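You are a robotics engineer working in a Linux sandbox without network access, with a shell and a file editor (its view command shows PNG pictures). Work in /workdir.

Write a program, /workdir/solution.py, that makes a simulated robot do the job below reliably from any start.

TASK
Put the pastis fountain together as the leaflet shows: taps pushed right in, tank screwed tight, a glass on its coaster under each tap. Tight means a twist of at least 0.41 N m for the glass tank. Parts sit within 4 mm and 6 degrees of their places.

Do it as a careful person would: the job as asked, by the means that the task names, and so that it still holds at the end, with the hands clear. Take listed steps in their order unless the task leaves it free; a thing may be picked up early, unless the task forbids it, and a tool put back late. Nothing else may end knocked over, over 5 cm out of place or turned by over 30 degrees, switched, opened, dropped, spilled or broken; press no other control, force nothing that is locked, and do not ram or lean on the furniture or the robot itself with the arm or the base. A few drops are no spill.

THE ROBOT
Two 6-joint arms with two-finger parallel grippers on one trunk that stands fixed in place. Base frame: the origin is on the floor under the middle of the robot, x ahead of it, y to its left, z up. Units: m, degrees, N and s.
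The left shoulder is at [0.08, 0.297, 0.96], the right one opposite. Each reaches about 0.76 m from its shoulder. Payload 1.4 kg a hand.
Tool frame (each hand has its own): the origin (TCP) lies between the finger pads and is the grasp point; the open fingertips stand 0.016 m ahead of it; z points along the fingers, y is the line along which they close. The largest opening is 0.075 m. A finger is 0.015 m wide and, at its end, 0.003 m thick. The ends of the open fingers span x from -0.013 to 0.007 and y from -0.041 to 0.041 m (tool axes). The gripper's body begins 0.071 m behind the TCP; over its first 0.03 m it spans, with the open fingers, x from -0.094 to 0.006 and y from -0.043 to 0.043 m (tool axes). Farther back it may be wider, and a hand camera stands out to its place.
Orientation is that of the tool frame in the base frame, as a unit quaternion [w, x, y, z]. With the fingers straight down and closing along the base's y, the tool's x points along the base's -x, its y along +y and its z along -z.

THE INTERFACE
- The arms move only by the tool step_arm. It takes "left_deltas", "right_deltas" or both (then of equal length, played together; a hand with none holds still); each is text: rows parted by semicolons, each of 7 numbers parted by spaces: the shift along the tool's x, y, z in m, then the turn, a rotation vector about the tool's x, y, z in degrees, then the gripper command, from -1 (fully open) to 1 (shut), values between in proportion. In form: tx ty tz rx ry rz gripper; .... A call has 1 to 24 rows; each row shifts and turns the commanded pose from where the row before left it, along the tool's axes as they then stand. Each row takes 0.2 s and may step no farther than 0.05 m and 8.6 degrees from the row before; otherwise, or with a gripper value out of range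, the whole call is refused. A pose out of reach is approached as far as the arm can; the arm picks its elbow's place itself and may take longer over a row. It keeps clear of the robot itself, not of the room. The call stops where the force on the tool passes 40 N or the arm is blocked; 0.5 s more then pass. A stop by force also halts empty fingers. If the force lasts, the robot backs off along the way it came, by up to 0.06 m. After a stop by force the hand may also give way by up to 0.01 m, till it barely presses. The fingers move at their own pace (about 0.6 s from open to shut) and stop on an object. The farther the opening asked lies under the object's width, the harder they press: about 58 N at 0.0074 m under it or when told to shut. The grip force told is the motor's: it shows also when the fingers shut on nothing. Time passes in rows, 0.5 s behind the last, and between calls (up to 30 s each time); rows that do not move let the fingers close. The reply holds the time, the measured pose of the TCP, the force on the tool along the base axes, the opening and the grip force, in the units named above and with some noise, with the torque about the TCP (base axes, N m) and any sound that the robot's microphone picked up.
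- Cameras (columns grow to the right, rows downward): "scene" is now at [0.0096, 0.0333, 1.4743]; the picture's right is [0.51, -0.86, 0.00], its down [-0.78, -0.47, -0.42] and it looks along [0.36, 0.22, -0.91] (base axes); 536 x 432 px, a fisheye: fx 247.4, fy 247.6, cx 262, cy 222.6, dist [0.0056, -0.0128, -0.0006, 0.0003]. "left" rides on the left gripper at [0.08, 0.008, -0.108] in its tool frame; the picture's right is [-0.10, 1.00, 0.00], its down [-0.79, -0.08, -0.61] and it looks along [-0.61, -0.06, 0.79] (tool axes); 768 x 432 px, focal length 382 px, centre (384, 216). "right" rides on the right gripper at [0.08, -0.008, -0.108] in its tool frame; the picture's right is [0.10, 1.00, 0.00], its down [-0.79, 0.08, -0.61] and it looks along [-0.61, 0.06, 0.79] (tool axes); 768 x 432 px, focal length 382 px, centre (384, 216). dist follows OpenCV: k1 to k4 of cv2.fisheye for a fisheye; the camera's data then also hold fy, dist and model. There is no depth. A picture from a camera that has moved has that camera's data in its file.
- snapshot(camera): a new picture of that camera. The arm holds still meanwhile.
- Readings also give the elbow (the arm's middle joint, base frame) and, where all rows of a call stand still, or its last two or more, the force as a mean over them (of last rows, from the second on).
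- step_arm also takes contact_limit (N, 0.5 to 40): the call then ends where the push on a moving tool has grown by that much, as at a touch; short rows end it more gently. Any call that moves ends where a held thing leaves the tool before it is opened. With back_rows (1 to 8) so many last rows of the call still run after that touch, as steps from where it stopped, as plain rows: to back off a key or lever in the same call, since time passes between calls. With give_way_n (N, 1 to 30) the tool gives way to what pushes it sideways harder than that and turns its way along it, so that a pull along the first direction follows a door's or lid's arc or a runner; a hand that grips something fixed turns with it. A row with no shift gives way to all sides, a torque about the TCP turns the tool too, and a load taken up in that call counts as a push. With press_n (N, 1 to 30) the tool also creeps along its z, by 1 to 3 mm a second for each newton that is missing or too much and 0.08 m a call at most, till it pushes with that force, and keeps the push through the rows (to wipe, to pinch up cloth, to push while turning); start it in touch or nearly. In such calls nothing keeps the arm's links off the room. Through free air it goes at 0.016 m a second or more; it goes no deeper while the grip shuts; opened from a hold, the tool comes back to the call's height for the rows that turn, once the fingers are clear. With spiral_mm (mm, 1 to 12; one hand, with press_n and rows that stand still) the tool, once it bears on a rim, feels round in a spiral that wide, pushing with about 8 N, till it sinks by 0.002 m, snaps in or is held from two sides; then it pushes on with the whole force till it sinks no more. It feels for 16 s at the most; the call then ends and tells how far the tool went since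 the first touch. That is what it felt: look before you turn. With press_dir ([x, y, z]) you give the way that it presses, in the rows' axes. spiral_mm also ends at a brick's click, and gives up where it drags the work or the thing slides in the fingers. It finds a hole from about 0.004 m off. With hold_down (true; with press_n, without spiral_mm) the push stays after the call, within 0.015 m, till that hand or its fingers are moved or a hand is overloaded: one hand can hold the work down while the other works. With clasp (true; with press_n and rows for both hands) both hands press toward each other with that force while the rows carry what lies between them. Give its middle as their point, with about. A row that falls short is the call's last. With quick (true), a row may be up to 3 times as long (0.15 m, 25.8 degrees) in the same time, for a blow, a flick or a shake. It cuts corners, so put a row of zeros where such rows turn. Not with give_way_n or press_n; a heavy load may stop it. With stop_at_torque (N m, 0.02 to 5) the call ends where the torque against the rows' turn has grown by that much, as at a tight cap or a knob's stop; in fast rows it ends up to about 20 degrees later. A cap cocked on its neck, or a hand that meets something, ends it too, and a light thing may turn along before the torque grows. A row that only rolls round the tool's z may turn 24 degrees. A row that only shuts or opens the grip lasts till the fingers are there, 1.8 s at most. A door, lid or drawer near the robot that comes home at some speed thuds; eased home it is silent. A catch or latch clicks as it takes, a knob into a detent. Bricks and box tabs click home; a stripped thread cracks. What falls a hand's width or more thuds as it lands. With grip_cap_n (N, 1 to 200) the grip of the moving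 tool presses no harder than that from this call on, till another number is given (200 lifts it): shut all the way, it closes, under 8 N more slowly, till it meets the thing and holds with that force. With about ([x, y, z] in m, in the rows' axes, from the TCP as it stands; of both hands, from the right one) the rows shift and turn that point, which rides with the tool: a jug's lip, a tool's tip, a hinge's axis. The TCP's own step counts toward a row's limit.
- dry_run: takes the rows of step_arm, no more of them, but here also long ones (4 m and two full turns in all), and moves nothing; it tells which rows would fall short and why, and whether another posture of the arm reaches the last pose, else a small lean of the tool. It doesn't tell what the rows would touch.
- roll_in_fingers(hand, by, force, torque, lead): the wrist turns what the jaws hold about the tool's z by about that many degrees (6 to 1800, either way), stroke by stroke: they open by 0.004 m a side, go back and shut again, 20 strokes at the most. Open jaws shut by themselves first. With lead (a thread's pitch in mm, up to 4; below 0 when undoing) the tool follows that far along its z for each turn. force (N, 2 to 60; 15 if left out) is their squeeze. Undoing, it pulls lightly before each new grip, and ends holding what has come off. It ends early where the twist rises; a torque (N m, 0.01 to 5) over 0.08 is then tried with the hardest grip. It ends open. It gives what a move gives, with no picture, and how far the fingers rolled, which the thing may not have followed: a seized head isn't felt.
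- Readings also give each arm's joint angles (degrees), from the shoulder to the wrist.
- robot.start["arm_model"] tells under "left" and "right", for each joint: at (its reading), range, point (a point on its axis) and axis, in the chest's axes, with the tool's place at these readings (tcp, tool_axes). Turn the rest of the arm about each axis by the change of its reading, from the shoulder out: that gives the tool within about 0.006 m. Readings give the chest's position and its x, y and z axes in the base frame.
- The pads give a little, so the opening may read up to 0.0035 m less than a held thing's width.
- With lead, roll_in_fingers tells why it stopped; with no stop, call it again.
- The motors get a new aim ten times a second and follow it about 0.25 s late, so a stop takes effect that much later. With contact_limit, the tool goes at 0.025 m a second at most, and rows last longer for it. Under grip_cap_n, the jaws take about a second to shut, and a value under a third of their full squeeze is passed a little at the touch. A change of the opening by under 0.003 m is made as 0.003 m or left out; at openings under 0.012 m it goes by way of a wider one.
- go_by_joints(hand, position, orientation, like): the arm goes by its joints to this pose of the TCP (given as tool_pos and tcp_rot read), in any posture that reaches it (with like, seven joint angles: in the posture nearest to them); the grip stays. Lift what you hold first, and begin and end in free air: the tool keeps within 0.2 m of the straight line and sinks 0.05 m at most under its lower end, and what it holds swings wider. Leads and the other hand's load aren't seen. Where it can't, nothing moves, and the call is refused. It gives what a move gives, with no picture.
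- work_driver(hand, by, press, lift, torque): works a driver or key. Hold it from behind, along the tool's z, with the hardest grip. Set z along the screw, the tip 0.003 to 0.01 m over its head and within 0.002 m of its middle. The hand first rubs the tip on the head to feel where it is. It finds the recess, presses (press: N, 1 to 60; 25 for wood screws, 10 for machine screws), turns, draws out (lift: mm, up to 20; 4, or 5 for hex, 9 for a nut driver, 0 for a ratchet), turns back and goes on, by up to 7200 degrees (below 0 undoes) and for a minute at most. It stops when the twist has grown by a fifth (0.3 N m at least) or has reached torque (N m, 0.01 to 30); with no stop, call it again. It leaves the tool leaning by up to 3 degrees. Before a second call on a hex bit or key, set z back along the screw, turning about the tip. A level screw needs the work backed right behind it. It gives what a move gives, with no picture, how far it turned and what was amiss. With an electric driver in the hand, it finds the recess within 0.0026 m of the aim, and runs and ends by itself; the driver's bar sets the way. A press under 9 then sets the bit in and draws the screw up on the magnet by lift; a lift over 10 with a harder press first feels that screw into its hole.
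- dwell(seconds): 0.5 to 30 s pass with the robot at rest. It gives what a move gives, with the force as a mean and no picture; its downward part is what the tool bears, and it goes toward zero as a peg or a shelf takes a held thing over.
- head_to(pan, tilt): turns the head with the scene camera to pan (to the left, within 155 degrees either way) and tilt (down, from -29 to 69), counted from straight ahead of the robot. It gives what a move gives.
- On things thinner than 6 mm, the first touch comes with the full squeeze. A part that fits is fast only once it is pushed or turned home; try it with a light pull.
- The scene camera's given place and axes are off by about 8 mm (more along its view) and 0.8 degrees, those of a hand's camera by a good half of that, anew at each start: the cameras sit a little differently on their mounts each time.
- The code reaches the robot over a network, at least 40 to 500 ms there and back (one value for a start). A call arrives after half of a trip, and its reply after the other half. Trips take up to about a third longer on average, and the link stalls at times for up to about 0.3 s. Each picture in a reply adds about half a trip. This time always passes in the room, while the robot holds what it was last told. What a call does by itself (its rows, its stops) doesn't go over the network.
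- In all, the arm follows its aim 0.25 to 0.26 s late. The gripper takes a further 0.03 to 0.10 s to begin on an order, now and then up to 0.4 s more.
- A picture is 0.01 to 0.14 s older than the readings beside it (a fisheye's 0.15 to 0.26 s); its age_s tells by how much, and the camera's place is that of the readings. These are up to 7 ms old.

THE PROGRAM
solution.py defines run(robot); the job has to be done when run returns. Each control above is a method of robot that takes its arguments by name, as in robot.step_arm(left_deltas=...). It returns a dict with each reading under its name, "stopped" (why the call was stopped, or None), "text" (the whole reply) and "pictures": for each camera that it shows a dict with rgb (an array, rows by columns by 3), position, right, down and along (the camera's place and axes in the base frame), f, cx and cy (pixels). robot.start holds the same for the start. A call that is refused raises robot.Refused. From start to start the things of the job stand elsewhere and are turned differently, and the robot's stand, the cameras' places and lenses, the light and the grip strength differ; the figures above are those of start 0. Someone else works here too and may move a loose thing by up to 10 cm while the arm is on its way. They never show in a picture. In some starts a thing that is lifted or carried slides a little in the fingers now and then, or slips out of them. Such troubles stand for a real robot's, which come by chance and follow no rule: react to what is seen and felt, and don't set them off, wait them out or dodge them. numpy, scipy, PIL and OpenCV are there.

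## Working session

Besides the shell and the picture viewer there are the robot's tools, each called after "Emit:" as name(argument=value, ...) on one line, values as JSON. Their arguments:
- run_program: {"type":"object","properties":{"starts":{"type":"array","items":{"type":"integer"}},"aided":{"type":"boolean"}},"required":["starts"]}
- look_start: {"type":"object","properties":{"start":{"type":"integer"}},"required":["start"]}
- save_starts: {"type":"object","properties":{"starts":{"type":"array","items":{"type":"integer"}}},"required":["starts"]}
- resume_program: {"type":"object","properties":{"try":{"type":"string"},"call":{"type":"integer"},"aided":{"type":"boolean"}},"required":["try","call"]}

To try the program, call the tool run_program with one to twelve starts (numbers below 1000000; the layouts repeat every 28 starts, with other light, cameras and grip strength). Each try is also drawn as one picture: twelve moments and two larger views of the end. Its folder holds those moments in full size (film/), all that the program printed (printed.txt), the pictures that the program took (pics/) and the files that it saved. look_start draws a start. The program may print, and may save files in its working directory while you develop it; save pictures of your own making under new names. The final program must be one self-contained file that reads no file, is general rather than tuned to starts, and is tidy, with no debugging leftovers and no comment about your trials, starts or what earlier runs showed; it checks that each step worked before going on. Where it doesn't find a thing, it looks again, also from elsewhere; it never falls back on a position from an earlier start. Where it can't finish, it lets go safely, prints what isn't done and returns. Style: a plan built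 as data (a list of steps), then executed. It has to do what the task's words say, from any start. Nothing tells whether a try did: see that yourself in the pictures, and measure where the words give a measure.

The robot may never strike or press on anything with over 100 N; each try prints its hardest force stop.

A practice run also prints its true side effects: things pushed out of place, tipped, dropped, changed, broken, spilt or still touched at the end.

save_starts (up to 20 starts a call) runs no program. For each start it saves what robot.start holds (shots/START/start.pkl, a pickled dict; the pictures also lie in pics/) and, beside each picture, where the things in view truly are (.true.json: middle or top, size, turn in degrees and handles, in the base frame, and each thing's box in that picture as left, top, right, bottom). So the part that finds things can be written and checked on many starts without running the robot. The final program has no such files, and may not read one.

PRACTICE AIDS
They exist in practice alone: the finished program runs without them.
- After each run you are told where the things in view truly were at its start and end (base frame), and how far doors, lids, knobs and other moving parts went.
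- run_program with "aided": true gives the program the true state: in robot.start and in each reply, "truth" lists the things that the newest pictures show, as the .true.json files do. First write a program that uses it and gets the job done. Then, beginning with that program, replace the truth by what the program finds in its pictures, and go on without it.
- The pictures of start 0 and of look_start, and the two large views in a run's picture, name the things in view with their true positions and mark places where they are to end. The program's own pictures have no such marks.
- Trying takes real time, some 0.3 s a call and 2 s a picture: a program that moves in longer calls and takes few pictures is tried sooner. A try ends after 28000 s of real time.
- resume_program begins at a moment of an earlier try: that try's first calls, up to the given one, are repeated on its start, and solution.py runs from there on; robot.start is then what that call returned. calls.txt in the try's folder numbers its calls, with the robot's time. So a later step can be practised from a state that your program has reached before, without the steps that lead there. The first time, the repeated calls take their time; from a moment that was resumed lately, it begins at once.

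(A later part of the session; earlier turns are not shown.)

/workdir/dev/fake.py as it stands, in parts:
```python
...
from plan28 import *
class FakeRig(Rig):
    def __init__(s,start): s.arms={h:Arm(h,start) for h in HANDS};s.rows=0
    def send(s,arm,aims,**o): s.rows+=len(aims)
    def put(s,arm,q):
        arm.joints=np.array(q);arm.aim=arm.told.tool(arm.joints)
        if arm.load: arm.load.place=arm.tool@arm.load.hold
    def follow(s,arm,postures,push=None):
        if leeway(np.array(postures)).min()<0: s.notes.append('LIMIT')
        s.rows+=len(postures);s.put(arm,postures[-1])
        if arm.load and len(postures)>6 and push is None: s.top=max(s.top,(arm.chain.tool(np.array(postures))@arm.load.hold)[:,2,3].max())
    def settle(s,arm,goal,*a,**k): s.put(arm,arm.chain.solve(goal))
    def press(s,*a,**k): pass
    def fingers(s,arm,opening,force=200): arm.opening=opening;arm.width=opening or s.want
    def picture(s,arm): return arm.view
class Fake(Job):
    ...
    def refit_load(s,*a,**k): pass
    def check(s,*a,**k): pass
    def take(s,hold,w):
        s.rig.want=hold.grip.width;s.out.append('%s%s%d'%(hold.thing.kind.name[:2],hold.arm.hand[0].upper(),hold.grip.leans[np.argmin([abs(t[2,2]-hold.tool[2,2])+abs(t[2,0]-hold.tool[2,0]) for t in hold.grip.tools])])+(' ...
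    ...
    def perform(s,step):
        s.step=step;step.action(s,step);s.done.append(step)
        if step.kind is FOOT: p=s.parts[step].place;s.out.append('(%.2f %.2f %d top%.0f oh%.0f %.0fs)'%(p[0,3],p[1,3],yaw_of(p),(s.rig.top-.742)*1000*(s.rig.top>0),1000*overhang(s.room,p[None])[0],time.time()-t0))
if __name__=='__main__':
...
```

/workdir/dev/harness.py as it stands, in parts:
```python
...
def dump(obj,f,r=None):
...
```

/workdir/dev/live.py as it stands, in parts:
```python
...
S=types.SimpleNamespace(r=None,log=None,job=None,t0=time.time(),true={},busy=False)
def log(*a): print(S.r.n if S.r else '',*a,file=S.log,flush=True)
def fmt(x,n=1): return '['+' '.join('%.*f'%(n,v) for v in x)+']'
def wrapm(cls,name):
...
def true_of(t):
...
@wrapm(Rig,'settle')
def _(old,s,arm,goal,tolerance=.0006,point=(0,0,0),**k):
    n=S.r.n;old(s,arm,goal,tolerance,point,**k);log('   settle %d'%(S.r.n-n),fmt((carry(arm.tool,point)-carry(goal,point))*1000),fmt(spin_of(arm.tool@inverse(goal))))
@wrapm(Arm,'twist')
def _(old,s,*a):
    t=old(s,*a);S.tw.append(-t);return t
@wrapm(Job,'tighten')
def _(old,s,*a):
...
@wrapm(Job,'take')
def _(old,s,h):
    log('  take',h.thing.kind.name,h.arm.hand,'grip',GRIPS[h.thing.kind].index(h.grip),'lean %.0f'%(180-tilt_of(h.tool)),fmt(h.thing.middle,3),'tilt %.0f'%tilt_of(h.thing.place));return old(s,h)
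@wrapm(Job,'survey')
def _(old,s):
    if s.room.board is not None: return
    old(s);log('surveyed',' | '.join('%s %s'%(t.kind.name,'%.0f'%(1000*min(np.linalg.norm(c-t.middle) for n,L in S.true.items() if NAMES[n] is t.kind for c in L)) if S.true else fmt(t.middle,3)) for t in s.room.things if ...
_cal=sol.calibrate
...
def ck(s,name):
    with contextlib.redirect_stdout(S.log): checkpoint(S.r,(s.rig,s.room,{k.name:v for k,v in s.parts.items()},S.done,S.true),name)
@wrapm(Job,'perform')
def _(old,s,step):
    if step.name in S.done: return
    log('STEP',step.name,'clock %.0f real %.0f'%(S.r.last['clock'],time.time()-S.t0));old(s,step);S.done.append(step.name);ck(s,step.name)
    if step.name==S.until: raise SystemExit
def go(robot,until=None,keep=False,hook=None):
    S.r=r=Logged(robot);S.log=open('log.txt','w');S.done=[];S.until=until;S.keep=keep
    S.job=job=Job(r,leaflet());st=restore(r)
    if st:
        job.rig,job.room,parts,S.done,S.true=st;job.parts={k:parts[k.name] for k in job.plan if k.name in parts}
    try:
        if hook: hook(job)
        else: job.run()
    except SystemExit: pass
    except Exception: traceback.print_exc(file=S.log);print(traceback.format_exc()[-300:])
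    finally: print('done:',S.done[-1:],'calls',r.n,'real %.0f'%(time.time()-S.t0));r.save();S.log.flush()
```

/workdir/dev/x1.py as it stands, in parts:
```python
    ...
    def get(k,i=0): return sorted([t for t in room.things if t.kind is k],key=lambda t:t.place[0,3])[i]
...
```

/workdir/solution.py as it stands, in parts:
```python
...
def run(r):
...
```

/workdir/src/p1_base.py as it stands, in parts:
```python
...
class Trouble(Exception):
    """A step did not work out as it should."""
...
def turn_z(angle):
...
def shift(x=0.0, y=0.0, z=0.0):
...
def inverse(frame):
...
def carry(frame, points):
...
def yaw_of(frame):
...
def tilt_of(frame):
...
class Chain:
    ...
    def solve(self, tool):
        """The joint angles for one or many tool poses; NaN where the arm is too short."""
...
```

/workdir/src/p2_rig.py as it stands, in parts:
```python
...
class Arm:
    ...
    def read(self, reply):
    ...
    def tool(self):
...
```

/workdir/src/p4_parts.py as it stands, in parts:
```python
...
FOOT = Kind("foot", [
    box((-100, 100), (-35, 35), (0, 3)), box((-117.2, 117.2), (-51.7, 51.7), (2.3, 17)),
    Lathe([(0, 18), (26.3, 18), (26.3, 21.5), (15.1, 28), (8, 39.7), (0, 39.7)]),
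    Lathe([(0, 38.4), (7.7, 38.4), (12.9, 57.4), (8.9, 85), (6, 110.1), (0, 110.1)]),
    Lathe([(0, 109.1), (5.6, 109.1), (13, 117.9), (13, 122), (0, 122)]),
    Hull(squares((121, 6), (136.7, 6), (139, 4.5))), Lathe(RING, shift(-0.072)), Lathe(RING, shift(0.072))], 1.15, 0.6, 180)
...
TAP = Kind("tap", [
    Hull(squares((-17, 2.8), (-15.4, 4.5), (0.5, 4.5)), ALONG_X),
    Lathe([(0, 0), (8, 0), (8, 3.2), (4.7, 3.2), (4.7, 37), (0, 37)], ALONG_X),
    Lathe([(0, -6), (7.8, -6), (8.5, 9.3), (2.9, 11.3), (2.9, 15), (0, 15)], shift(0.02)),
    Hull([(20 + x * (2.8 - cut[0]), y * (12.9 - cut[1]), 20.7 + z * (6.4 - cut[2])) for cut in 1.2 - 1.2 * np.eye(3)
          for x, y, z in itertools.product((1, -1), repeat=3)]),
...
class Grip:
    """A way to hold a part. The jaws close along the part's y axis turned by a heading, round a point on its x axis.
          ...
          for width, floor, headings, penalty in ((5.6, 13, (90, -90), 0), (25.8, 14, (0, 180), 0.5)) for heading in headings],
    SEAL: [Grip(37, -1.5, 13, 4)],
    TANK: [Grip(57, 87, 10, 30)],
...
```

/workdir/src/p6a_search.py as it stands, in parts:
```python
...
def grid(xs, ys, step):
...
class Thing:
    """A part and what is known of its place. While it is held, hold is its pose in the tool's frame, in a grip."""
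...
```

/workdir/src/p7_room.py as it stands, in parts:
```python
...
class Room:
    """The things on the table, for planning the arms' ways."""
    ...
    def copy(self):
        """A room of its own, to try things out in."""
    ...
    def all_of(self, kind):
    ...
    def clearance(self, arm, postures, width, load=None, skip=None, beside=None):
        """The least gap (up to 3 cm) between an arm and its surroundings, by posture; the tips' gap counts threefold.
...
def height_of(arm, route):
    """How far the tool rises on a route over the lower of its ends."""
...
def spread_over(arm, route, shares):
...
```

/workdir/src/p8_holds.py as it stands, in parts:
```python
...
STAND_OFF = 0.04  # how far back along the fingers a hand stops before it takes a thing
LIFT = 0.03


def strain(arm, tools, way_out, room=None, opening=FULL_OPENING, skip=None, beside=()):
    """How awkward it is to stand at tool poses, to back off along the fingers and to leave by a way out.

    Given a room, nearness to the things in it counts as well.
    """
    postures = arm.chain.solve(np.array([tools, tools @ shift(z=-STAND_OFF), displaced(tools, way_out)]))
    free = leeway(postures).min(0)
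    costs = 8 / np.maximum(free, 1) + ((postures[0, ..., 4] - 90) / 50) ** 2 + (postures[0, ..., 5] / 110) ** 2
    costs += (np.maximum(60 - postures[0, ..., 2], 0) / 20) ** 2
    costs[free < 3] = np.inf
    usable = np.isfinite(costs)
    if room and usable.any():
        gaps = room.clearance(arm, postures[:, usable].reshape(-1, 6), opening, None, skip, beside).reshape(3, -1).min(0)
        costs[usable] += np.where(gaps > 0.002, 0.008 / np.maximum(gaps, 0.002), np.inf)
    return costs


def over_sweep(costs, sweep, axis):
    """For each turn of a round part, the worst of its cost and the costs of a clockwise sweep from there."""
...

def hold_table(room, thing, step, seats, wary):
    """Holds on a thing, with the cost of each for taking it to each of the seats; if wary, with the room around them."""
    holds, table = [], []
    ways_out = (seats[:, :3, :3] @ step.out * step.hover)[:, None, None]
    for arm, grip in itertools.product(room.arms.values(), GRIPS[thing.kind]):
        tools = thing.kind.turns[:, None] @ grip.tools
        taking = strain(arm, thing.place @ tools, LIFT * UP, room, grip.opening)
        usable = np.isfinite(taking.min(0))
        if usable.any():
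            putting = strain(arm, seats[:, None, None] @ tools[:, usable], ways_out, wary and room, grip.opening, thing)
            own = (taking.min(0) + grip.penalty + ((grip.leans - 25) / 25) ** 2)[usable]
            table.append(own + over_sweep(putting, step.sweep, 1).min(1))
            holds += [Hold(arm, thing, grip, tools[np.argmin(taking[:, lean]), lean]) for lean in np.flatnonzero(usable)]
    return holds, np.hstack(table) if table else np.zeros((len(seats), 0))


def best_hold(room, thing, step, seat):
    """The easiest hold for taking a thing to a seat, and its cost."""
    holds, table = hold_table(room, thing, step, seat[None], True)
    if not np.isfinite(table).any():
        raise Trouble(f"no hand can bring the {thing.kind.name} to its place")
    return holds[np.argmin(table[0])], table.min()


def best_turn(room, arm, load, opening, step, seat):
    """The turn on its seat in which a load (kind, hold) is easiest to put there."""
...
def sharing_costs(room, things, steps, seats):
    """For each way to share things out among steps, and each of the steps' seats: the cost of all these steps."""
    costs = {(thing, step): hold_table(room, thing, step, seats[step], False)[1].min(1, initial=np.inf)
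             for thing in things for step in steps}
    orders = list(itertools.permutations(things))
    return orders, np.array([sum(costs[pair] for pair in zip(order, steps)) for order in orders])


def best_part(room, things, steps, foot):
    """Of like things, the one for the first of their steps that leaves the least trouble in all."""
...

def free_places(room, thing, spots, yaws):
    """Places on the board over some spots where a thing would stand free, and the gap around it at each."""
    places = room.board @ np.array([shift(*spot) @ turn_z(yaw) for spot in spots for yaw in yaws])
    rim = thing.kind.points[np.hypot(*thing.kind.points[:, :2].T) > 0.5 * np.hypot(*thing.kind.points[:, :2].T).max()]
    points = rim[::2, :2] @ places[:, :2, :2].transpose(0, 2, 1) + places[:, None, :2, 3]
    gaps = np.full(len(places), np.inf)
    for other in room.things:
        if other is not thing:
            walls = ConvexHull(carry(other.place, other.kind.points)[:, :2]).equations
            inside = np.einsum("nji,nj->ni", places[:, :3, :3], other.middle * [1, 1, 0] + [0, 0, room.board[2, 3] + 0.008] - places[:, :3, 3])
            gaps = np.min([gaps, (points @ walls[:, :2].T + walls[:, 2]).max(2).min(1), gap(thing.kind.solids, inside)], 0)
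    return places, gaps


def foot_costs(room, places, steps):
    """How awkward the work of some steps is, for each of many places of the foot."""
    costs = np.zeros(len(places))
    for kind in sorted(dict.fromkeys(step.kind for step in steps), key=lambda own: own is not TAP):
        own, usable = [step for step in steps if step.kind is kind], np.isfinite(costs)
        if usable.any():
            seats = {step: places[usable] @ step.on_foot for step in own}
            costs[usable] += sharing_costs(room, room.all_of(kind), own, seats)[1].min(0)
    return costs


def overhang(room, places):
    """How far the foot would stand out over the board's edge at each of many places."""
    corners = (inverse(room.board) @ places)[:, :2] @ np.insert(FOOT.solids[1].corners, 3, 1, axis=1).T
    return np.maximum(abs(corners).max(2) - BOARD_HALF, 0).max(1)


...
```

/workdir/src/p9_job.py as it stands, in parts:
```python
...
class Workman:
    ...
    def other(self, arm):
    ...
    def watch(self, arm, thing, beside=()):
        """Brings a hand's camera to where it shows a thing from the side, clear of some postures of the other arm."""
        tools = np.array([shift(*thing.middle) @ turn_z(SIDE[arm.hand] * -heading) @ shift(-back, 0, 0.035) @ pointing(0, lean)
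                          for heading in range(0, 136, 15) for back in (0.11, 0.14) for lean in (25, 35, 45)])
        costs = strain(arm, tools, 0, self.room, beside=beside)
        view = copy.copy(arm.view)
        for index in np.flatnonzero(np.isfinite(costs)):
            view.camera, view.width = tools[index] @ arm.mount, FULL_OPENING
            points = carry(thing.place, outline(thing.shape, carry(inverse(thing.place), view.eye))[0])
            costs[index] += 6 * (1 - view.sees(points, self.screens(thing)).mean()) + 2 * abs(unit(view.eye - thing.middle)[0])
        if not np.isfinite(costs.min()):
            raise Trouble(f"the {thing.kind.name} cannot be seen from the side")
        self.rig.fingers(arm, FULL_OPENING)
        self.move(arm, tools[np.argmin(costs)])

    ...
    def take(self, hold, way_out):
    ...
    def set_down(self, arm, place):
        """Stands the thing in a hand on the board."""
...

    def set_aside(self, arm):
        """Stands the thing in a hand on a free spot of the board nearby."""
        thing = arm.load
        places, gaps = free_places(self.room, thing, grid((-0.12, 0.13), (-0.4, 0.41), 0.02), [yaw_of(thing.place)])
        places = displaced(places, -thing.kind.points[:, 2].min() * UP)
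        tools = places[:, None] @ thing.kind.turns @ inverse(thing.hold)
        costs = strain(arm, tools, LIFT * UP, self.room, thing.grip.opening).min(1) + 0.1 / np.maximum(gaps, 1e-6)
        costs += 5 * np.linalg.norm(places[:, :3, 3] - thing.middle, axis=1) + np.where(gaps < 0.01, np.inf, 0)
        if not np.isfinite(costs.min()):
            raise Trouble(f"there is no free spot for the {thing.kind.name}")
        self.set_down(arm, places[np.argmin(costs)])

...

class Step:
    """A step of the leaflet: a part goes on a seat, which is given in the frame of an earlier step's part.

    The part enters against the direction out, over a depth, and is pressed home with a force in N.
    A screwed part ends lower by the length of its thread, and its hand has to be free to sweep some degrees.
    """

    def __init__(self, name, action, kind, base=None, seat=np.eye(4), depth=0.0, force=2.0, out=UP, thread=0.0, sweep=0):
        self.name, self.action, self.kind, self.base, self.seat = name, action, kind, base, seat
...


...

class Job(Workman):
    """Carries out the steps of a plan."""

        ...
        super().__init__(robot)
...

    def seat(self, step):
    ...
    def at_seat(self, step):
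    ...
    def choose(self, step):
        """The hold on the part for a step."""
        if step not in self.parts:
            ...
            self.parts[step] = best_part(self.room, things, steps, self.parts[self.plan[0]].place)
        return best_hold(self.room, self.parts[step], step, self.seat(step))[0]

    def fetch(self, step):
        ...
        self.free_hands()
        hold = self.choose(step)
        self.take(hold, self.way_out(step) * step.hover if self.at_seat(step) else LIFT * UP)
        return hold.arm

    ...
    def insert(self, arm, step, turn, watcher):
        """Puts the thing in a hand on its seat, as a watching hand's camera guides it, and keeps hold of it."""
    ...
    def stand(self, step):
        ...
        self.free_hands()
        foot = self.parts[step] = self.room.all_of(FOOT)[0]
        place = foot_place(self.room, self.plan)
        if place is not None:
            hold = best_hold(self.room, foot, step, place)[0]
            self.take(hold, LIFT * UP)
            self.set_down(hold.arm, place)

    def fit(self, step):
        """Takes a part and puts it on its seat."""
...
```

View /workdir/dev/a.png

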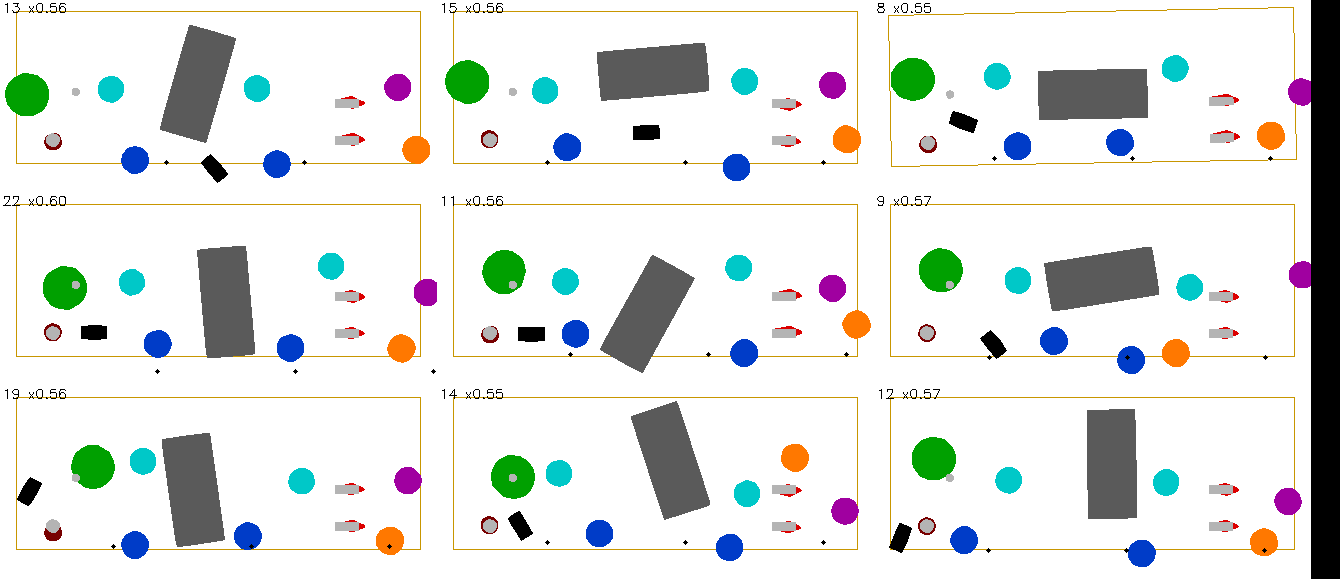

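```bash
cd /workdir/dev && python3 - <<'E'
s=open('fake.py').read()
s=s.replace("    def check(s,*a,**k): pass\n","    def check(s,step,v): s.parts[step].place=s.seat(step)\n")
open('fake.py','w').write(s)
E
cat > tm.py <<'E'
from fake import *
I=[]
for n in eval(sys.argv[1]):
    j=Fake(n);room=j.room;room.things=[t for t in room.things if t.kind in(TAP,) or not t.kind.mass]
    sp=grid((-.12,.08),(-.2,.21),.02);yaws=list(range(-90,90,15))
    places=room.board@np.array([shift(*s)@turn_z(y) for s in sp for y in yaws])
    c=foot_costs(room,places,[s for s in j.plan if s.kind is TAP]);oh=overhang(room,places)
    print(n,'board',room.board[:2,3])
    for k,y in enumerate(yaws):
        cc=np.where(oh[k::len(yaws)]<.003,c[k::len(yaws)],np.inf);i=np.argmin(cc)
        if np.isfinite(cc[i]): print('  yaw',y,'best %.1f'%cc[i],sp[i],'n<+3',(cc<cc[i]+3).sum())
E
OMP_NUM_THREADS=1 python3 tm.py "[13,15,22,8,11,4]"
```

```text
13 board [0.56 0.19]
  yaw -90 best 5.8 [-0.1  0.2] n<+3 27
  yaw -75 best 7.3 [-0.08  0.2 ] n<+3 2
  yaw -30 best 6.7 [-0.04 -0.2 ] n<+3 4
  yaw -15 best 5.7 [-0.04 -0.2 ] n<+3 19
  yaw 0 best 5.3 [-0.04 -0.16] n<+3 51
  yaw 15 best 5.0 [-0.04 -0.1 ] n<+3 85
  yaw 30 best 5.1 [-0.04 -0.08] n<+3 87
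  yaw 45 best 5.5 [-0.04 -0.06] n<+3 74
  yaw 60 best 5.5 [-0.04  0.18] n<+3 72
  yaw 75 best 5.6 [-0.08  0.2 ] n<+3 48
15 board [0.56 0.07]
  yaw -90 best 4.5 [-0.1 -0.2] n<+3 17
  yaw -75 best 5.6 [-0.08 -0.2 ] n<+3 6
  yaw -45 best 4.6 [-0.04 -0.2 ] n<+3 7
  yaw -30 best 4.4 [-0.04 -0.2 ] n<+3 21
  yaw -15 best 5.4 [-0.04 -0.2 ] n<+3 22
  yaw 0 best 6.3 [-0.04 -0.2 ] n<+3 30
  yaw 15 best 6.2 [-0.04 -0.2 ] n<+3 39
  yaw 30 best 6.2 [-0.04 -0.2 ] n<+3 36
  yaw 45 best 5.7 [-0.04 -0.2 ] n<+3 15
  yaw 60 best 4.9 [-0.06 -0.2 ] n<+3 4
  yaw 75 best 4.4 [-0.08 -0.2 ] n<+3 10
22 board [0.6  0.17]
  yaw -90 best 9.6 [-0.1  0.2] n<+3 8
  yaw -30 best 7.2 [-0.04 -0.2 ] n<+3 3
  yaw -15 best 6.9 [-0.04 -0.18] n<+3 9
  yaw 0 best 6.6 [-0.04 -0.12] n<+3 17
  yaw 15 best 6.3 [-0.04 -0.1 ] n<+3 24
  yaw 30 best 6.6 [-0.04 -0.04] n<+3 48
  yaw 45 best 7.0 [-0.04 -0.02] n<+3 48
  yaw 60 best 8.1 [-0.06 -0.  ] n<+3 45
  yaw 75 best 9.0 [-0.08  0.2 ] n<+3 27
8 board [0.55 0.09]
  yaw -90 best 4.6 [-0.1 -0.2] n<+3 15
  yaw -75 best 5.6 [-0.08 -0.2 ] n<+3 6
  yaw -45 best 4.7 [-0.04 -0.2 ] n<+3 5
  yaw -30 best 4.3 [-0.04 -0.2 ] n<+3 19
  yaw -15 best 5.2 [-0.04 -0.2 ] n<+3 25
  yaw 0 best 6.1 [-0.04 -0.06] n<+3 38
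  yaw 15 best 6.2 [-0.04 -0.04] n<+3 47
  yaw 30 best 6.5 [-0.04 -0.02] n<+3 47
  yaw 45 best 6.7 [-0.04 -0.2 ] n<+3 37
  yaw 60 best 5.5 [-0.06 -0.2 ] n<+3 8
  yaw 75 best 4.5 [-0.08 -0.2 ] n<+3 9
11 board [0.56 0.12]
  yaw -90 best 5.4 [-0.1 -0.2] n<+3 3
  yaw -75 best 7.2 [-0.08 -0.2 ] n<+3 4
  yaw -45 best 7.4 [-0.04 -0.2 ] n<+3 1
  yaw -30 best 4.5 [-0.04 -0.2 ] n<+3 13
  yaw -15 best 5.3 [-0.04 -0.2 ] n<+3 21
  yaw 0 best 5.6 [-0.04 -0.1 ] n<+3 32
  yaw 15 best 5.6 [-0.04 -0.06] n<+3 40
  yaw 30 best 5.9 [-0.04 -0.04] n<+3 41
  yaw 45 best 6.5 [-0.04 -0.  ] n<+3 31
  yaw 60 best 7.3 [-0.06  0.04] n<+3 23
  yaw 75 best 9.2 [-0.08  0.12] n<+3 8
4 board [0.52 0.17]
  yaw -90 best 4.8 [-0.1  0.2] n<+3 57
  yaw -75 best 5.4 [-0.08  0.2 ] n<+3 29
  yaw -60 best 6.8 [-0.06  0.2 ] n<+3 3
  yaw -30 best 4.3 [-0.04 -0.2 ] n<+3 16
  yaw -15 best 4.3 [-0.04 -0.2 ] n<+3 55
  yaw 0 best 4.4 [-0.04 -0.12] n<+3 94
  yaw 15 best 4.2 [-0.04 -0.1 ] n<+3 102
  yaw 30 best 4.2 [-0.04 -0.08] n<+3 98
  yaw 45 best 4.5 [-0.04 -0.06] n<+3 83
  yaw 60 best 4.6 [-0.04  0.14] n<+3 89
  yaw 75 best 4.6 [-0.08  0.2 ] n<+3 76
```

```bash
cd /workdir && python3 - <<'E'
p='src/p8_holds.py';s=open(p).read()
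i=s.index('def free_places');j=s.index('def foot_costs')
s=s[:i]+'''def gaps_between(kind, places, other):
    """The gap, seen from above, between another thing and a kind at each of many places on the board."""
    radii = np.hypot(*kind.points[:, :2].T)
    points = kind.points[radii > 0.5 * radii.max()][::2, :2] @ places[:, :2, :2].transpose(0, 2, 1) + places[:, None, :2, 3]
    walls = ConvexHull(carry(other.place, other.kind.points)[:, :2]).equations
    inside = np.einsum("nji,nj->ni", places[:, :3, :3], (other.middle - places[:, :3, 3]) * [1, 1, 0]) + 0.008 * UP
    return np.minimum((points @ walls[:, :2].T + walls[:, 2]).max(2).min(1), gap(kind.solids, inside))


def spare_places(room, thing, reserved=()):
    """Places on the board where a thing would stand free, and how crowded and far away each of them is."""
    height = -thing.kind.points[:, 2].min()
    spots = grid((-0.13, 0.11), (-0.39, 0.4), 0.02)
    places = room.board @ np.array([shift(*spot, height) @ turn_z(yaw_of(thing.place)) for spot in spots])
    gaps = np.min([gaps_between(thing.kind, places, other) for other in [*room.things, *reserved] if other is not thing], 0)
    free = (gaps > 0.012) & (overhang(room, thing.kind, places) == 0)
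    if not free.any():
        raise Trouble(f"there is no free spot for the {thing.kind.name}")
    return places[free], 0.08 / gaps[free] + 5 * np.linalg.norm(places[free, :3, 3] - thing.middle, axis=1)


'''+s[j:]
i=s.index('def overhang')
s=s[:i]+'''def overhang(room, kind, places):
    """How far a kind would stand out over the board's edge at each of many places."""
    points = (inverse(room.board) @ places)[:, :2] @ np.insert(kind.points, 3, 1, axis=1).T
    return np.maximum(abs(points).max(2) - BOARD_HALF, 0).max(1)


def rehearse_moves(room, place):
    """Moves the parts that are in its way, then the foot, to a place; returns the cost and the moves (thing, place)."""
    foot, cost, moves = room.all_of(FOOT)[0], 0.0, []
    for thing in room.things:
        if thing is not foot and gaps_between(FOOT, place[None], thing)[0] < FOOT_ROOM:
            spots, costs = spare_places(room, thing, [Thing(FOOT, place)])
            spot = spots[np.argmin(costs + hold_table(room, thing, ON_BOARD, spots, False)[1].min(1, initial=np.inf))]
            cost += MOVE_COST + best_hold(room, thing, ON_BOARD, spot)[1] / 2
            thing.place = spot
            moves.append((thing, spot))
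    hold, own = best_hold(room, foot, ON_BOARD, place)
    load, foot.hold = (FOOT, inverse(hold.tool)), inverse(hold.tool)
    turn = best_turn(room, hold.arm, load, hold.grip.opening, ON_BOARD, place)
    ends = hold.arm.chain.solve(shift(z=LIFT) @ np.array([foot.place, place @ turn]) @ hold.tool)
    cost += MOVE_COST + own / 2 + 60 * height_of(hold.arm, room.way(hold.arm, ends, hold.grip.width, load))
    foot.place, foot.hold = place, None
    return cost, moves + [(foot, place)]


def rehearse(room, steps, place=None):
    """The cost of all steps, each part in the way of the next, and the moves that first bring the foot to a place."""
    trial, fitted = room.copy(), []
    foot = trial.all_of(FOOT)[0]
    try:
        cost, moves = (0.0, []) if place is None else rehearse_moves(trial, place)
        for index, step in enumerate(steps):
            things = [thing for thing in trial.all_of(step.kind) if thing not in fitted]
            thing = best_part(trial, things, [own for own in steps[index:] if own.kind is step.kind], foot.place)
            cost += best_hold(trial, thing, step, foot.place @ step.on_foot)[1]
            thing.place, thing.on_stand = foot.place @ step.on_foot, False
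            fitted.append(thing)
    except Trouble:
        return np.inf, []
    cost += OVERHANG_COST * overhang(room, FOOT, foot.place[None])[0]
    return cost, [(room.things[trial.things.index(thing)], spot) for thing, spot in moves]


def arrangement(room, steps):
    """The moves (thing, place), if any, after which the foot stands where the hands can do the steps best."""
    foot = room.all_of(FOOT)[0]
    spots = grid((-0.1, 0.06), (-0.18, 0.19), 0.015)
    places = room.board @ np.array([shift(*spot) @ turn_z(yaw) for spot in spots for yaw in range(-90, 90, 10)])
    costs = OVERHANG_COST * overhang(room, FOOT, places)
    for thing in room.things:
        if thing is not foot:
            gaps = gaps_between(FOOT, places, thing)
            price = MOVE_COST + 1.5 if thing.kind.mass and not thing.on_stand else np.inf
            costs += np.where(gaps < FOOT_ROOM, price, 0.01 / np.maximum(gaps, FOOT_ROOM))
    places, costs = places[costs < 3.5 * MOVE_COST], costs[costs < 3.5 * MOVE_COST]
    costs += foot_costs(room, places, steps)
    places, costs = places[np.isfinite(costs)], costs[np.isfinite(costs)]
    costs += MOVE_COST + hold_table(room, foot, ON_BOARD, places, False)[1].min(1, initial=np.inf) / 2
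    trials = [rehearse(room, steps)]
    while len(trials) < 40 and costs.min(initial=np.inf) < min(cost for cost, _ in trials) - 0.4 * len(trials):
        place = places[np.argmin(costs)]
        trials.append(rehearse(room, steps, place))
        costs[np.linalg.norm((places - place)[:, :2] @ [0.1, 0, 0, 1], axis=1) < 0.025] = np.inf
    cost, moves = min(trials, key=lambda own: own[0])
    if not np.isfinite(cost):
        raise Trouble("there is no place for the foot where the hands can do every step")
    return moves
'''
s=s.replace('''LIFT = 0.03
''','''LIFT = 0.03
FOOT_ROOM = 0.01  # the least gap around the foot where it is stood
MOVE_COST, OVERHANG_COST = 2.5, 300  # in units of strain: of moving a thing, and of each metre over the board's edge


class Step:
    """A step of the leaflet: a part goes on a seat, which is given in the frame of an earlier step's part.

    The part enters against the direction out, over a depth, and is pressed home with a force in N.
    A screwed part ends lower by the length of its thread, and its hand has to be free to sweep some degrees.
    """

    def __init__(self, name, action, kind, base=None, seat=np.eye(4), depth=0.0, force=2.0, out=UP, thread=0.0, sweep=0):
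        self.name, self.action, self.kind, self.base, self.seat = name, action, kind, base, seat
        self.depth, self.force, self.out, self.thread, self.sweep = depth, force, np.array(out, float), thread, sweep
        self.hover = depth + thread + 0.02
        self.on_foot = base.on_foot @ seat if base else seat


ON_BOARD = Step("anything on the board", None, None)
''')
open(p,'w').write(s)
p='src/p9_job.py';s=open(p).read()
i=s.index('class Step:');j=s.index('class Job(')
s=s[:i]+s[j:]
i=s.index('        places, gaps = free_places(self.room, thing');j=s.index('        if not np.isfinite(costs.min()):\n            raise Trouble(f"there is no free spot')
s=s[:i]+'''        places, costs = spare_places(self.room, thing)
        tools = places[:, None] @ thing.kind.turns @ inverse(thing.hold)
        costs += strain(arm, tools, LIFT * UP, self.room, thing.grip.opening).min(1)
'''+s[j:]
s=s.replace('raise Trouble(f"there is no free spot for the {thing.kind.name}")','raise Trouble(f"the {thing.kind.name} cannot be put down as it is held")')
i=s.index('        foot = self.parts[step] = self.room.all_of(FOOT)[0]');j=s.index('    def fit(self')
s=s[:i]+'''        self.parts[step] = self.room.all_of(FOOT)[0]
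        for thing, place in arrangement(self.room, self.plan[1:]):
            hold = best_hold(self.room, thing, ON_BOARD, place)[0]
            self.take(hold, LIFT * UP)
            self.set_down(hold.arm, place)

'''+s[j:]
open(p,'w').write(s)
p='dev/fake.py';s=open(p).read()
s=s.replace("overhang(s.room,p[None])","overhang(s.room,FOOT,p[None])")
open(p,'w').write(s)
E
cd dev; (OMP_NUM_THREADS=1 timeout 1500 python3 fake.py "[13,0,9,11,8,12,22,1,2,3,4,5,6,7]" > /tmp/f1.txt 2>&1 &) ; OMP_NUM_THREADS=1 timeout 1500 python3 fake.py "[15,14,19,20,10,16,17,18,21,23,24,25,26,27]" > /tmp/f2.txt 2>&1 & sleep 400; cat /tmp/f1.txt /tmp/f2.txt
```

```text
13 20s 0   FAIL foot: there is no place for the foot where the hands can do every step
0 30s 777 foL20 (0.52 0.08 11 top31 oh0 18s) coL20 coL30 glL30 glR30 blL30 taL36/2 taR36/3 seL30 taL38 siR52 liR52  
9 26s 850 foL38/1 (0.53 0.09 29 top63 oh2 14s) coL20 coR30 glL30 glR30 blL30 taL52/2 taR36/3 seL30 taL38 siR52 liL38  
11 29s 795 foL30 (0.52 0.10 39 top30 oh0 17s) coL20 coL30 glL30 glR30 blL30 taL44/2 taR36/3 seL30 taL38 siR52 liR52  
8 25s 547 coR30 foL30/1 (0.46 -0.02 -89 top90 oh0 19s) coR38 coL30 glR30 glL30 blL30 taR20 taR28/2  FAIL second tap: there is no clear way for the right arm
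12 28s 855 foR52 (0.51 0.09 50 top30 oh5 15s) coL20 coR30 glL20 glR30 blL20 taL52/2 taR28/3 seL30 taL38 siR52 liR52  
22 13s 0   FAIL foot: there is no place for the foot where the hands can do every step
1 33s 813 foL30/1 (0.51 0.11 10 top43 oh0 22s) coL20 coL30 glL30 glR30 blL20 taL36/2 taR36/3 seL20 taL38 siR52 liL52  
2 37s 722 foL20/1 (0.48 0.13 0 top30 oh0 25s) coL20 coL30 glL30 glL30 blL20 taL44/2 taL28 seL20 taL30 siR52 liL38  
3 48s 831 foR30 (0.43 0.01 79 top30 oh0 34s) coL30 coR30 glL30 glR30 blL20 taR28/2 taR20 seL20 taL38 siL38 liR38  
4 37s 679 (0.50 0.12 -1 top-0 oh0 24s) coL20 coL30 glL30 glL30 blL20 taL44/2 taL28 seL20 taL38 siR52 liL45  
5 46s 811 foL30 (0.43 0.01 -10 top-0 oh0 34s) coR20 coL30 glR30 glL20 blL20 taR28 taR20/3 seL20 taL30 siR38 liR38  
15 34s 888 blR30 foL38/1 (0.52 0.10 40 top32 oh0 20s) coL20 coL30 glL30 glR30 blL38 taL52/2 taR36/3 seL30 taL38 siR52 liR52  
14 30s 792 foR45 (0.51 0.07 10 top-0 oh0 20s) coL20 coL30 glL30 glR30 blL30 taL52/2 taR28/3 seL30 taL38 siR52 liR52  
19 28s 885 coL45 foL30/1 (0.46 -0.02 80 top43 oh6 17s) coL30 coR38 glL30 glR30 blL30 taR28/2 taR20 seL30 taL38 siR38 liR38  
20 32s 939 coR38 foL38 (0.53 0.08 39 top95 oh0 21s) coL20 coR38 glL30 glR30 blL30 taL36/2 taR28/3 seL30 taL38 siR52 liR52  
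10 39s 833 foL30/1 (0.48 0.11 39 top30 oh0 26s) coL10 coR30 glL20 glR30 blL20 taL36/2 taR28/3 seL20 taL30 siR52 liL38  
16 53s 687 foL30 (0.43 0.12 -9 top-0 oh0 42s) coL10 coL30 glL30 glL20 blL10 taL28/2 taL20 seL20 taL30 siR45 liL38  
17 26s 656 (0.49 0.12 -2 top-0 oh6 15s) coL20 coL30 glL30 glL30 blL20 taL28/2 taL44 seL20 taL30 siR52 liL52  
18 38s 819 foR30/1 (0.46 -0.01 -90 top-0 oh0 23s) coR10 coL30 glR30 glL20 blL20 taR28 taR28/2 seL30 taL38 siR38 liL38  
21 39s 790 foL30/1 (0.42 0.03 79 top32 oh0 26s) coL30 coR30 glL30 glR30 blL20 taR28/2 taR20 seL20 taL30 siR38 liR38  
23 38s 832 foL30/1 (0.46 0.03 79 top-0 oh0 23s) coL30 coR30 glL30 glR30 blL30 taR36/2 taR20 seL20 taL38 siR38 liL38  
24 31s 612 (0.51 0.19 7 top-0 oh0 19s) coL20 coL30 glL30 glL30 blL20 taL36/2 taL28 seL30 taL30 siL45 liL45  
```

```bash
cd /workdir/dev; cat > tm.py <<'E'
from fake import *
for n in eval(sys.argv[1]):
    j=Fake(n);room=j.room;foot=room.all_of(FOOT)[0]
    sp=grid((-.1,.06),(-.18,.19),.03);yaws=list(range(-90,90,20))
    places=room.board@np.array([shift(*s)@turn_z(y) for s in sp for y in yaws]);places=places[overhang(room,FOOT,places)<.01]
    print(n,'board',room.board[:2,3],len(places))
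    for k in (COASTER,GLASS,BLOCK,TAP,SEAL,TANK,SIEVE,LID):
        c=foot_costs(room,places,[s for s in j.plan if s.kind is k]);print('  ',k.name,np.isfinite(c).sum(),'%.1f'%c.min(),[t.middle for t in room.all_of(k)])
    c=hold_table(room,foot,ON_BOARD,places,False)[1].min(1,initial=np.inf);print('   foot',np.isfinite(c).sum(),c.min(),foot.middle)
E
OMP_NUM_THREADS=1 python3 tm.py "[13,22]"; cat /tmp/f1.txt /tmp/f2.txt | tail -n 40 | grep -E "^(6|7|25|26|27) "
```

```text
13 board [0.56 0.19] 494
   coaster 494 1.8 [array([0.41, 0.37, 0.75]), array([0.4 , 0.06, 0.75])]
   glass 494 2.4 [array([0.56, 0.42, 0.78]), array([0.56, 0.1 , 0.78])]
   block 494 1.3 [array([0.39, 0.2 , 0.76])]
   tap 155 5.1 [array([ 0.45, -0.1 ,  0.77]), array([ 0.53, -0.1 ,  0.77])]
   seal 494 0.9 [array([0.45, 0.55, 0.75])]
   tank 458 1.7 [array([0.55, 0.6 , 0.79])]
   sieve 93 1.3 [array([ 0.56, -0.2 ,  0.76])]
   lid 480 1.3 [array([ 0.43, -0.24,  0.76])]
   foot 403 1.2715504646771139 [0.57 0.23 0.81]
22 board [0.6  0.17] 494
   coaster 489 1.8 [array([0.46, 0.3 , 0.75]), array([0.45, 0.01, 0.75])]
   glass 483 2.8 [array([0.59, 0.35, 0.78]), array([ 0.63, -0.08,  0.78])]
   block 482 1.2 [array([0.48, 0.44, 0.76])]
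   tap 97 6.5 [array([ 0.48, -0.12,  0.77]), array([ 0.56, -0.12,  0.77])]
   seal 494 1.0 [array([0.48, 0.53, 0.75])]
   tank 355 1.6 [array([0.58, 0.5 , 0.79])]
   sieve 63 1.4 [array([ 0.57, -0.29,  0.76])]
   lid 435 1.6 [array([ 0.45, -0.23,  0.76])]
   foot 490 1.369893898195796 [0.55 0.15 0.81]
6 33s 742 (0.48 0.11 -2 top-0 oh0 22s) coL20 coL30 glL30 glR30 blL20/1 taL36/2 taR44/3 seL30 taL30 siR52 liR52  
```

```bash
cd /workdir && python3 - <<'E'
p='src/p8_holds.py';s=open(p).read()
s=s.replace('''def hold_table(room, thing, step, seats, wary):
    """Holds on a thing, with the cost of each for taking it to each of the seats; if wary, with the room around them."""
''','''def hold_table(room, thing, step, seats, wary, cap=np.inf):
    """Holds on a thing, with the cost of each for taking it to each of the seats; if wary, with the room around them.

    Picking the thing up counts with a cap at the most.
    """
''')
s=s.replace("taking = strain(arm, thing.place @ tools, LIFT * UP, room, grip.opening)","taking = np.minimum(strain(arm, thing.place @ tools, LIFT * UP, room, grip.opening), cap)")
s=s.replace('''def best_hold(room, thing, step, seat):
    """The easiest hold for taking a thing to a seat, and its cost."""
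''','''def hold_costs(*arguments):
    return hold_table(*arguments)[1].min(1, initial=np.inf)


def best_hold(room, thing, step, seat):
    """The easiest hold for taking a thing to a seat."""
''')
s=s.replace("return holds[np.argmin(table[0])], table.min()","return holds[np.argmin(table[0])]")
s=s.replace('''    costs = {(thing, step): hold_table(room, thing, step, seats[step], False)[1].min(1, initial=np.inf)
''','''    costs = {(thing, step): hold_costs(room, thing, step, seats[step], False, np.inf if thing.kind is TAP else 2 * MOVE_COST)
''')
s=s.replace('''def foot_costs(''','''def spare_place(room, thing, reserved=(), onward=()):
    """The cost of moving a thing to a free place on the board, and that place.

    onward lists the thing as it is to be later; the cost of bringing it there is included.
    """
    places, costs = spare_places(room, thing, reserved)
    for wary in (False, True):
        total = costs / 2 + hold_costs(room, thing, ON_BOARD, places, wary) / 2
        total += sum(hold_costs(room, later, ON_BOARD, places, wary) for later in onward)
        best = np.argsort(total)[:16]
        places, costs = places[best], costs[best]
    return MOVE_COST + total.min(), places[0]


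def stopover(room, thing, step, seat):
    """The cost of bringing a thing to a seat, and a place where to change hands on the way if that helps, else None."""
    choices = [(hold_costs(room, thing, step, seat[None], True)[0], None)]
    if choices[0][0] > 2 * MOVE_COST + 1 and thing.kind is not TAP:
        choices.append(spare_place(room, thing, onward=[Thing(thing.kind, seat @ shift(*step.out * (step.hover - LIFT)))]))
    return min(choices, key=lambda own: own[0])


def foot_costs(''')
s=s.replace('''            spots, costs = spare_places(room, thing, [Thing(FOOT, place)])
            spot = spots[np.argmin(costs + hold_table(room, thing, ON_BOARD, spots, False)[1].min(1, initial=np.inf))]
            cost += MOVE_COST + best_hold(room, thing, ON_BOARD, spot)[1] / 2
            thing.place = spot
            moves.append((thing, spot))
    hold, own = best_hold(room, foot, ON_BOARD, place)
''','''            own, thing.place = spare_place(room, thing, [Thing(FOOT, place)])
            cost += own
            moves.append((thing, thing.place))
    cost += MOVE_COST + hold_costs(room, foot, ON_BOARD, place[None], True)[0] / 2
    hold = best_hold(room, foot, ON_BOARD, place)
''')
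s=s.replace("cost += MOVE_COST + own / 2 + 60 * height_of","cost += 60 * height_of")
s=s.replace("cost += best_hold(trial, thing, step, foot.place @ step.on_foot)[1]","cost += stopover(trial, thing, step, foot.place @ step.on_foot)[0]\n            if not np.isfinite(cost):\n                break")
s=s.replace("costs += MOVE_COST + hold_table(room, foot, ON_BOARD, places, False)[1].min(1, initial=np.inf) / 2","costs += MOVE_COST + hold_costs(room, foot, ON_BOARD, places, False) / 2")
s=s.replace("price = MOVE_COST + 1.5 if","price = MOVE_COST + 2 if")
open(p,'w').write(s)
p='src/p9_job.py';s=open(p).read()
s=s.replace('''            hold = best_hold(self.room, thing, ON_BOARD, place)[0]
            self.take(hold, LIFT * UP)
            self.set_down(hold.arm, place)
''','''            self.transfer(thing, place)
''')
s=s.replace('''    def set_aside(self''','''    def transfer(self, thing, place):
        """Moves a thing to a place on the board."""
        hold = best_hold(self.room, thing, ON_BOARD, place)
        self.take(hold, LIFT * UP)
        self.set_down(hold.arm, place)

    def set_aside(self''')
s=s.replace('''        """The hold on the part for a step."""''','''        """The part for a step."""''')
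s=s.replace('''        return best_hold(self.room, self.parts[step], step, self.seat(step))[0]
''','''        return self.parts[step]
''')
s=s.replace('''        hold = self.choose(step)
''','''        thing = self.choose(step)
        place = None if self.at_seat(step) else stopover(self.room, thing, step, self.seat(step))[1]
        if place is not None:
            self.transfer(thing, place)
        hold = best_hold(self.room, thing, step, self.seat(step))
''')
open(p,'w').write(s)
p='src/p4_parts.py';s=open(p).read()
s=s.replace("SEAL: [Grip(37, -1.5, 13, 4)],","SEAL: [Grip(37, -1.5, 13, 4), Grip(37, 1.2, 14, 4, penalty=2)],")
open(p,'w').write(s)
E
grep -n "best_hold" src/*.py; cd dev; (OMP_NUM_THREADS=1 timeout 1500 python3 fake.py "[13,8,7,25,0]" > /tmp/f1.txt 2>&1 &) ; OMP_NUM_THREADS=1 timeout 1500 python3 fake.py "[22,26,27,15,11]" > /tmp/f2.txt 2>&1 ; sleep 20; cat /tmp/f1.txt /tmp/f2.txt
```

```text
src/p8_holds.py:80:def best_hold(room, thing, step, seat):
src/p8_holds.py:183:    hold = best_hold(room, foot, ON_BOARD, place)
src/p9_job.py:188:        hold = best_hold(self.room, thing, ON_BOARD, place)
src/p9_job.py:292:        hold = best_hold(self.room, thing, step, self.seat(step))
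13 55s 458 foL30 (0.55 0.28 40 top30 oh0 47s) coL20 coL30 glL30 glL30 blL30 taL36/2 taL44 seL20 taL38  FAIL tank: the block cannot be seen from the side
8 32s 547 coR30 foL30/1 (0.46 -0.02 -89 top90 oh0 26s) coR38 coL30 glR30 glL30 blL30 taR20 taR28/2  FAIL second tap: there is no clear way for the right arm
7 57s 795 foL20/1 (0.44 0.12 29 top30 oh0 44s) coL10 coR30 glL20 glR30 blL20 taL28/2 taL20 seL20 taL30 siR45 liL45  
25 54s 480 foL30/1 (0.43 -0.02 -89 top30 oh0 45s) coR30 coL30 glR30 glL30 blL20 taR20 taR20/2  FAIL second tap: there is no clear way for the right arm
0 34s 777 foL20 (0.52 0.08 11 top31 oh0 24s) coL20 coL30 glL30 glR30 blL30 taL36/2 taR36/3 seL30 taL38 siR52 liR52  
22 57s 854 foL30 (0.56 0.17 50 top30 oh0 44s) coL20 coL30 glL30 glR38 blL30 taL44/2 taR44/3 seL30 taL38 siR30 siL38 liL52  
26 45s 840 foL20/1 (0.48 0.13 29 top30 oh0 33s) coL10 coR30 glL20 glR30 blL20 taL28/2 taR36/3 seL20 taL30 siL45 liR52  
27 47s 652 (0.54 0.23 -115 top-0 oh0 34s) coL10 coL10 glL30 glL20 blL30 taL28 taL36/2 seL30 taL38 siL38 liL38  
15 43s 888 blR30 foL38/1 (0.52 0.10 40 top32 oh0 30s) coL20 coL30 glL30 glR30 blL38 taL52/2 taR36/3 seL30 taL38 siR52 liR52  
11 38s 795 foL30 (0.52 0.10 39 top30 oh0 26s) coL20 coL30 glL30 glR30 blL30 taL44/2 taR36/3 seL30 taL38 siR52 liR52  
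27 52s 652 (0.54 0.23 -115 top-0 oh0 32s) coL10 coL10 glL30 glL20 blL30 taL28 taL36/2 seL30 taL38 siL38 liL38  
```

```bash
cd /workdir/dev; cat > tm.py <<'E'
from fake import *
j=Fake(int(sys.argv[1]));t0=time.time();old=Room.way
def way(s,arm,ends,width,load=None):
    try: return old(s,arm,ends,width,load)
    except Trouble:
        if s is j.room:
            print(ends,s.clearance(arm,ends,width,load)*1000);T=arm.chain.tool(ends);print(T)
            P=spread_over(arm,ends,np.linspace(0,1,20));print(s.clearance(arm,P,width,load)*1000)
            for h in(.02,.04,.06,.08,.1): print(h,arm.chain.solve(shift(z=h)@T[1]),s.clearance(arm,arm.chain.solve(shift(z=h)@T[1]),width,load))
            pickle.dump((ends,width),open('/tmp/e.pkl','wb'))
        raise
Room.way=way
try: j.run()
except Trouble as e: print(e)
E
OMP_NUM_THREADS=1 python3 tm.py 8 & OMP_NUM_THREADS=1 python3 tm.py 25 > /tmp/f2.txt; wait; cat /tmp/f2.txt
```

```text
Traceback (most recent call last):
  File "/workdir/dev/tm.py", line 13, in <module>
    try: j.run()
         ~~~~~^^
  File "/workdir/src/p9_job.py", line 379, in run
    self.perform(step)
    ~~~~~~~~~~~~^^^^^^
  File "/workdir/dev/fake.py", line 38, in perform
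    if step.kind is FOOT: p=s.parts[step].place;s.out.append('(%.2f %.2f %d top%.0f oh%.0f %.0fs)'%(p[0,3],p[1,3],yaw_of(p),(s.rig.top-.742)*1000*(s.rig.top>0),1000*overhang(s.room,FOOT,p[None])[0],time.time()-t0))
                                                                                                                                                                                                                  ^^
NameError: name 't0' is not defined
Traceback (most recent call last):
  File "/workdir/dev/tm.py", line 13, in <module>
    try: j.run()
         ~~~~~^^
  File "/workdir/src/p9_job.py", line 379, in run
    self.perform(step)
    ~~~~~~~~~~~~^^^^^^
  File "/workdir/dev/fake.py", line 38, in perform
    if step.kind is FOOT: p=s.parts[step].place;s.out.append('(%.2f %.2f %d top%.0f oh%.0f %.0fs)'%(p[0,3],p[1,3],yaw_of(p),(s.rig.top-.742)*1000*(s.rig.top>0),1000*overhang(s.room,FOOT,p[None])[0],time.time()-t0))
                                                                                                                                                                                                                  ^^
NameError: name 't0' is not defined
```

```bash
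cd /workdir/dev; sed -i 's/^class FakeRig(Rig):/t0=time.time()\nclass FakeRig(Rig):/' fake.py; python3 - <<'E'
s=open('live.py').read()
s=s.replace('''def _(old,s,arm,goal,tolerance=.0006,point=(0,0,0),**k):
    n=S.r.n;old(s,arm,goal,tolerance,point,**k);''','''def _(old,s,arm,goal,free,point=(0,0,0),**k):
    n=S.r.n;old(s,arm,goal,free,point,**k);''')
s=s.replace('''def _(old,s,h):
    log('  take',''','''def _(old,s,h,w):
    log('  take',''').replace("tilt_of(h.thing.place));return old(s,h)","tilt_of(h.thing.place));return old(s,h,w)")
s=s.replace('''def _(old,s):
    if s.room.board is not None: return
    old(s);log('surveyed',''','''def _(old,s,*a):
    if S.resumed: S.resumed=False;return
    old(s,*a);log('surveyed',''')
s=s.replace("S.done,S.true),name)","[k.name for k in s.done],S.true),name)")
s=s.replace('''    if step.name in S.done: return
    log('STEP',step.name,'clock %.0f real %.0f'%(S.r.last['clock'],time.time()-S.t0));old(s,step);S.done.append(step.name);ck(s,step.name)
    if step.name==S.until: raise SystemExit
''','''    log('STEP',step.name,'clock %.0f real %.0f'%(S.r.last.get('clock',0),time.time()-S.t0))
    try: old(s,step)
    except Trouble as e: log('TROUBLE',repr(e),[f.name for f in traceback.extract_tb(e.__traceback__) if f.name!='_' and f.name!='<lambda>']);S.troubles.append('%s: %s'%(step.name,e));raise
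    if step.kind is FOOT: p=s.parts[step].place;log('  foot at',fmt(p[:2,3],3),'%.0f'%yaw_of(p))
    ck(s,step.name)
    if step.name==S.until: raise SystemExit
@wrapm(Job,'find')
def _(old,s,t):
    log('  find',t.kind.name,fmt(t.middle,3));S.busy='find '+t.kind.name
    try: old(s,t)
    except Trouble as e: log('TROUBLE in find',repr(e));raise
    finally: S.busy=False
    log('  found',fmt(t.middle,3),'tilt %.0f'%tilt_of(t.place),true_of(t))
''')
s=s.replace("S.done=[];S.until=until","S.troubles=[];S.until=until")
s=s.replace('''    if st:
        job.rig,job.room,parts,S.done,S.true=st;job.parts={k:parts[k.name] for k in job.plan if k.name in parts}
''','''    S.resumed=bool(st)
    if st:
        job.rig,job.room,parts,done,S.true=st;job.parts={k:parts[k.name] for k in job.plan if k.name in parts};job.done=[k for k in job.plan if k.name in done]
''')
s=s.replace("print('done:',S.done[-1:],'calls'","print('done:',[k.name for k in job.done][-1:],S.troubles,'calls'")
open('live.py','w').write(s)
E
OMP_NUM_THREADS=1 python3 tm.py 8 & OMP_NUM_THREADS=1 python3 tm.py 25 > /tmp/f2.txt; wait; cat /tmp/f2.txt
```

```text
[[ 16.73  59.22  50.95  78.02 116.87 107.69]
 [ 39.12  54.88  41.78  65.18  68.33 -48.37]] [20.15 21.6 ]
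[[[-0.02  1.    0.01  0.53]
  [ 0.88  0.02 -0.47 -0.2 ]
  [-0.47  0.   -0.88  0.83]
  [ 0.    0.    0.    1.  ]]

 [[ 0.02 -1.   -0.01  0.45]
  [-0.88 -0.02  0.47  0.06]
  [-0.47 -0.   -0.88  0.91]
  [ 0.    0.    0.    1.  ]]]
[ 20.15  10.43  -6.1   -3.93  -1.01 -15.93 -16.1  -16.96 -15.42  -9.96 -17.81 -34.7  -36.02 -38.49 -29.75  -9.52  -6.41  -4.89   4.3   21.6 ]
0.02 [ 39.12  56.78  33.57  71.47  68.33 -48.37] [0.02]
0.04 [ 39.12    nan    nan    nan  68.33 -48.37] [-1.]
0.06 [ 39.12    nan    nan    nan  68.33 -48.37] [-1.]
0.08 [ 39.12    nan    nan    nan  68.33 -48.37] [-1.]
0.1 [ 39.12    nan    nan    nan  68.33 -48.37] [-1.]
there is no clear way for the right arm
[[ 10.53  16.13 121.85  45.82 109.65 101.19]
 [ 43.33  55.42  39.46  71.11  75.59 -44.89]] [20.15 21.6 ]
[[[-0.    1.   -0.    0.35]
  [ 0.94  0.   -0.34 -0.26]
  [-0.34 -0.   -0.94  0.83]
  [ 0.    0.    0.    1.  ]]

 [[ 0.   -1.    0.    0.43]
  [-0.94 -0.    0.34  0.06]
  [-0.34 -0.   -0.94  0.91]
  [ 0.    0.    0.    1.  ]]]
[ 20.15  23.21  20.18  25.    30.    30.    30.    17.8    7.86  -6.56 -16.12 -19.65 -13.74 -32.68 -27.14 -20.22 -11.51 -11.38   1.13  21.6 ]
0.02 [ 43.33  58.03  29.85  78.1   75.59 -44.89] [0.02]
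0.04 [ 43.33    nan    nan    nan  75.59 -44.89] [-1.]
0.06 [ 43.33    nan    nan    nan  75.59 -44.89] [-1.]
0.08 [ 43.33    nan    nan    nan  75.59 -44.89] [-1.]
0.1 [ 43.33    nan    nan    nan  75.59 -44.89] [-1.]
there is no clear way for the right arm
```

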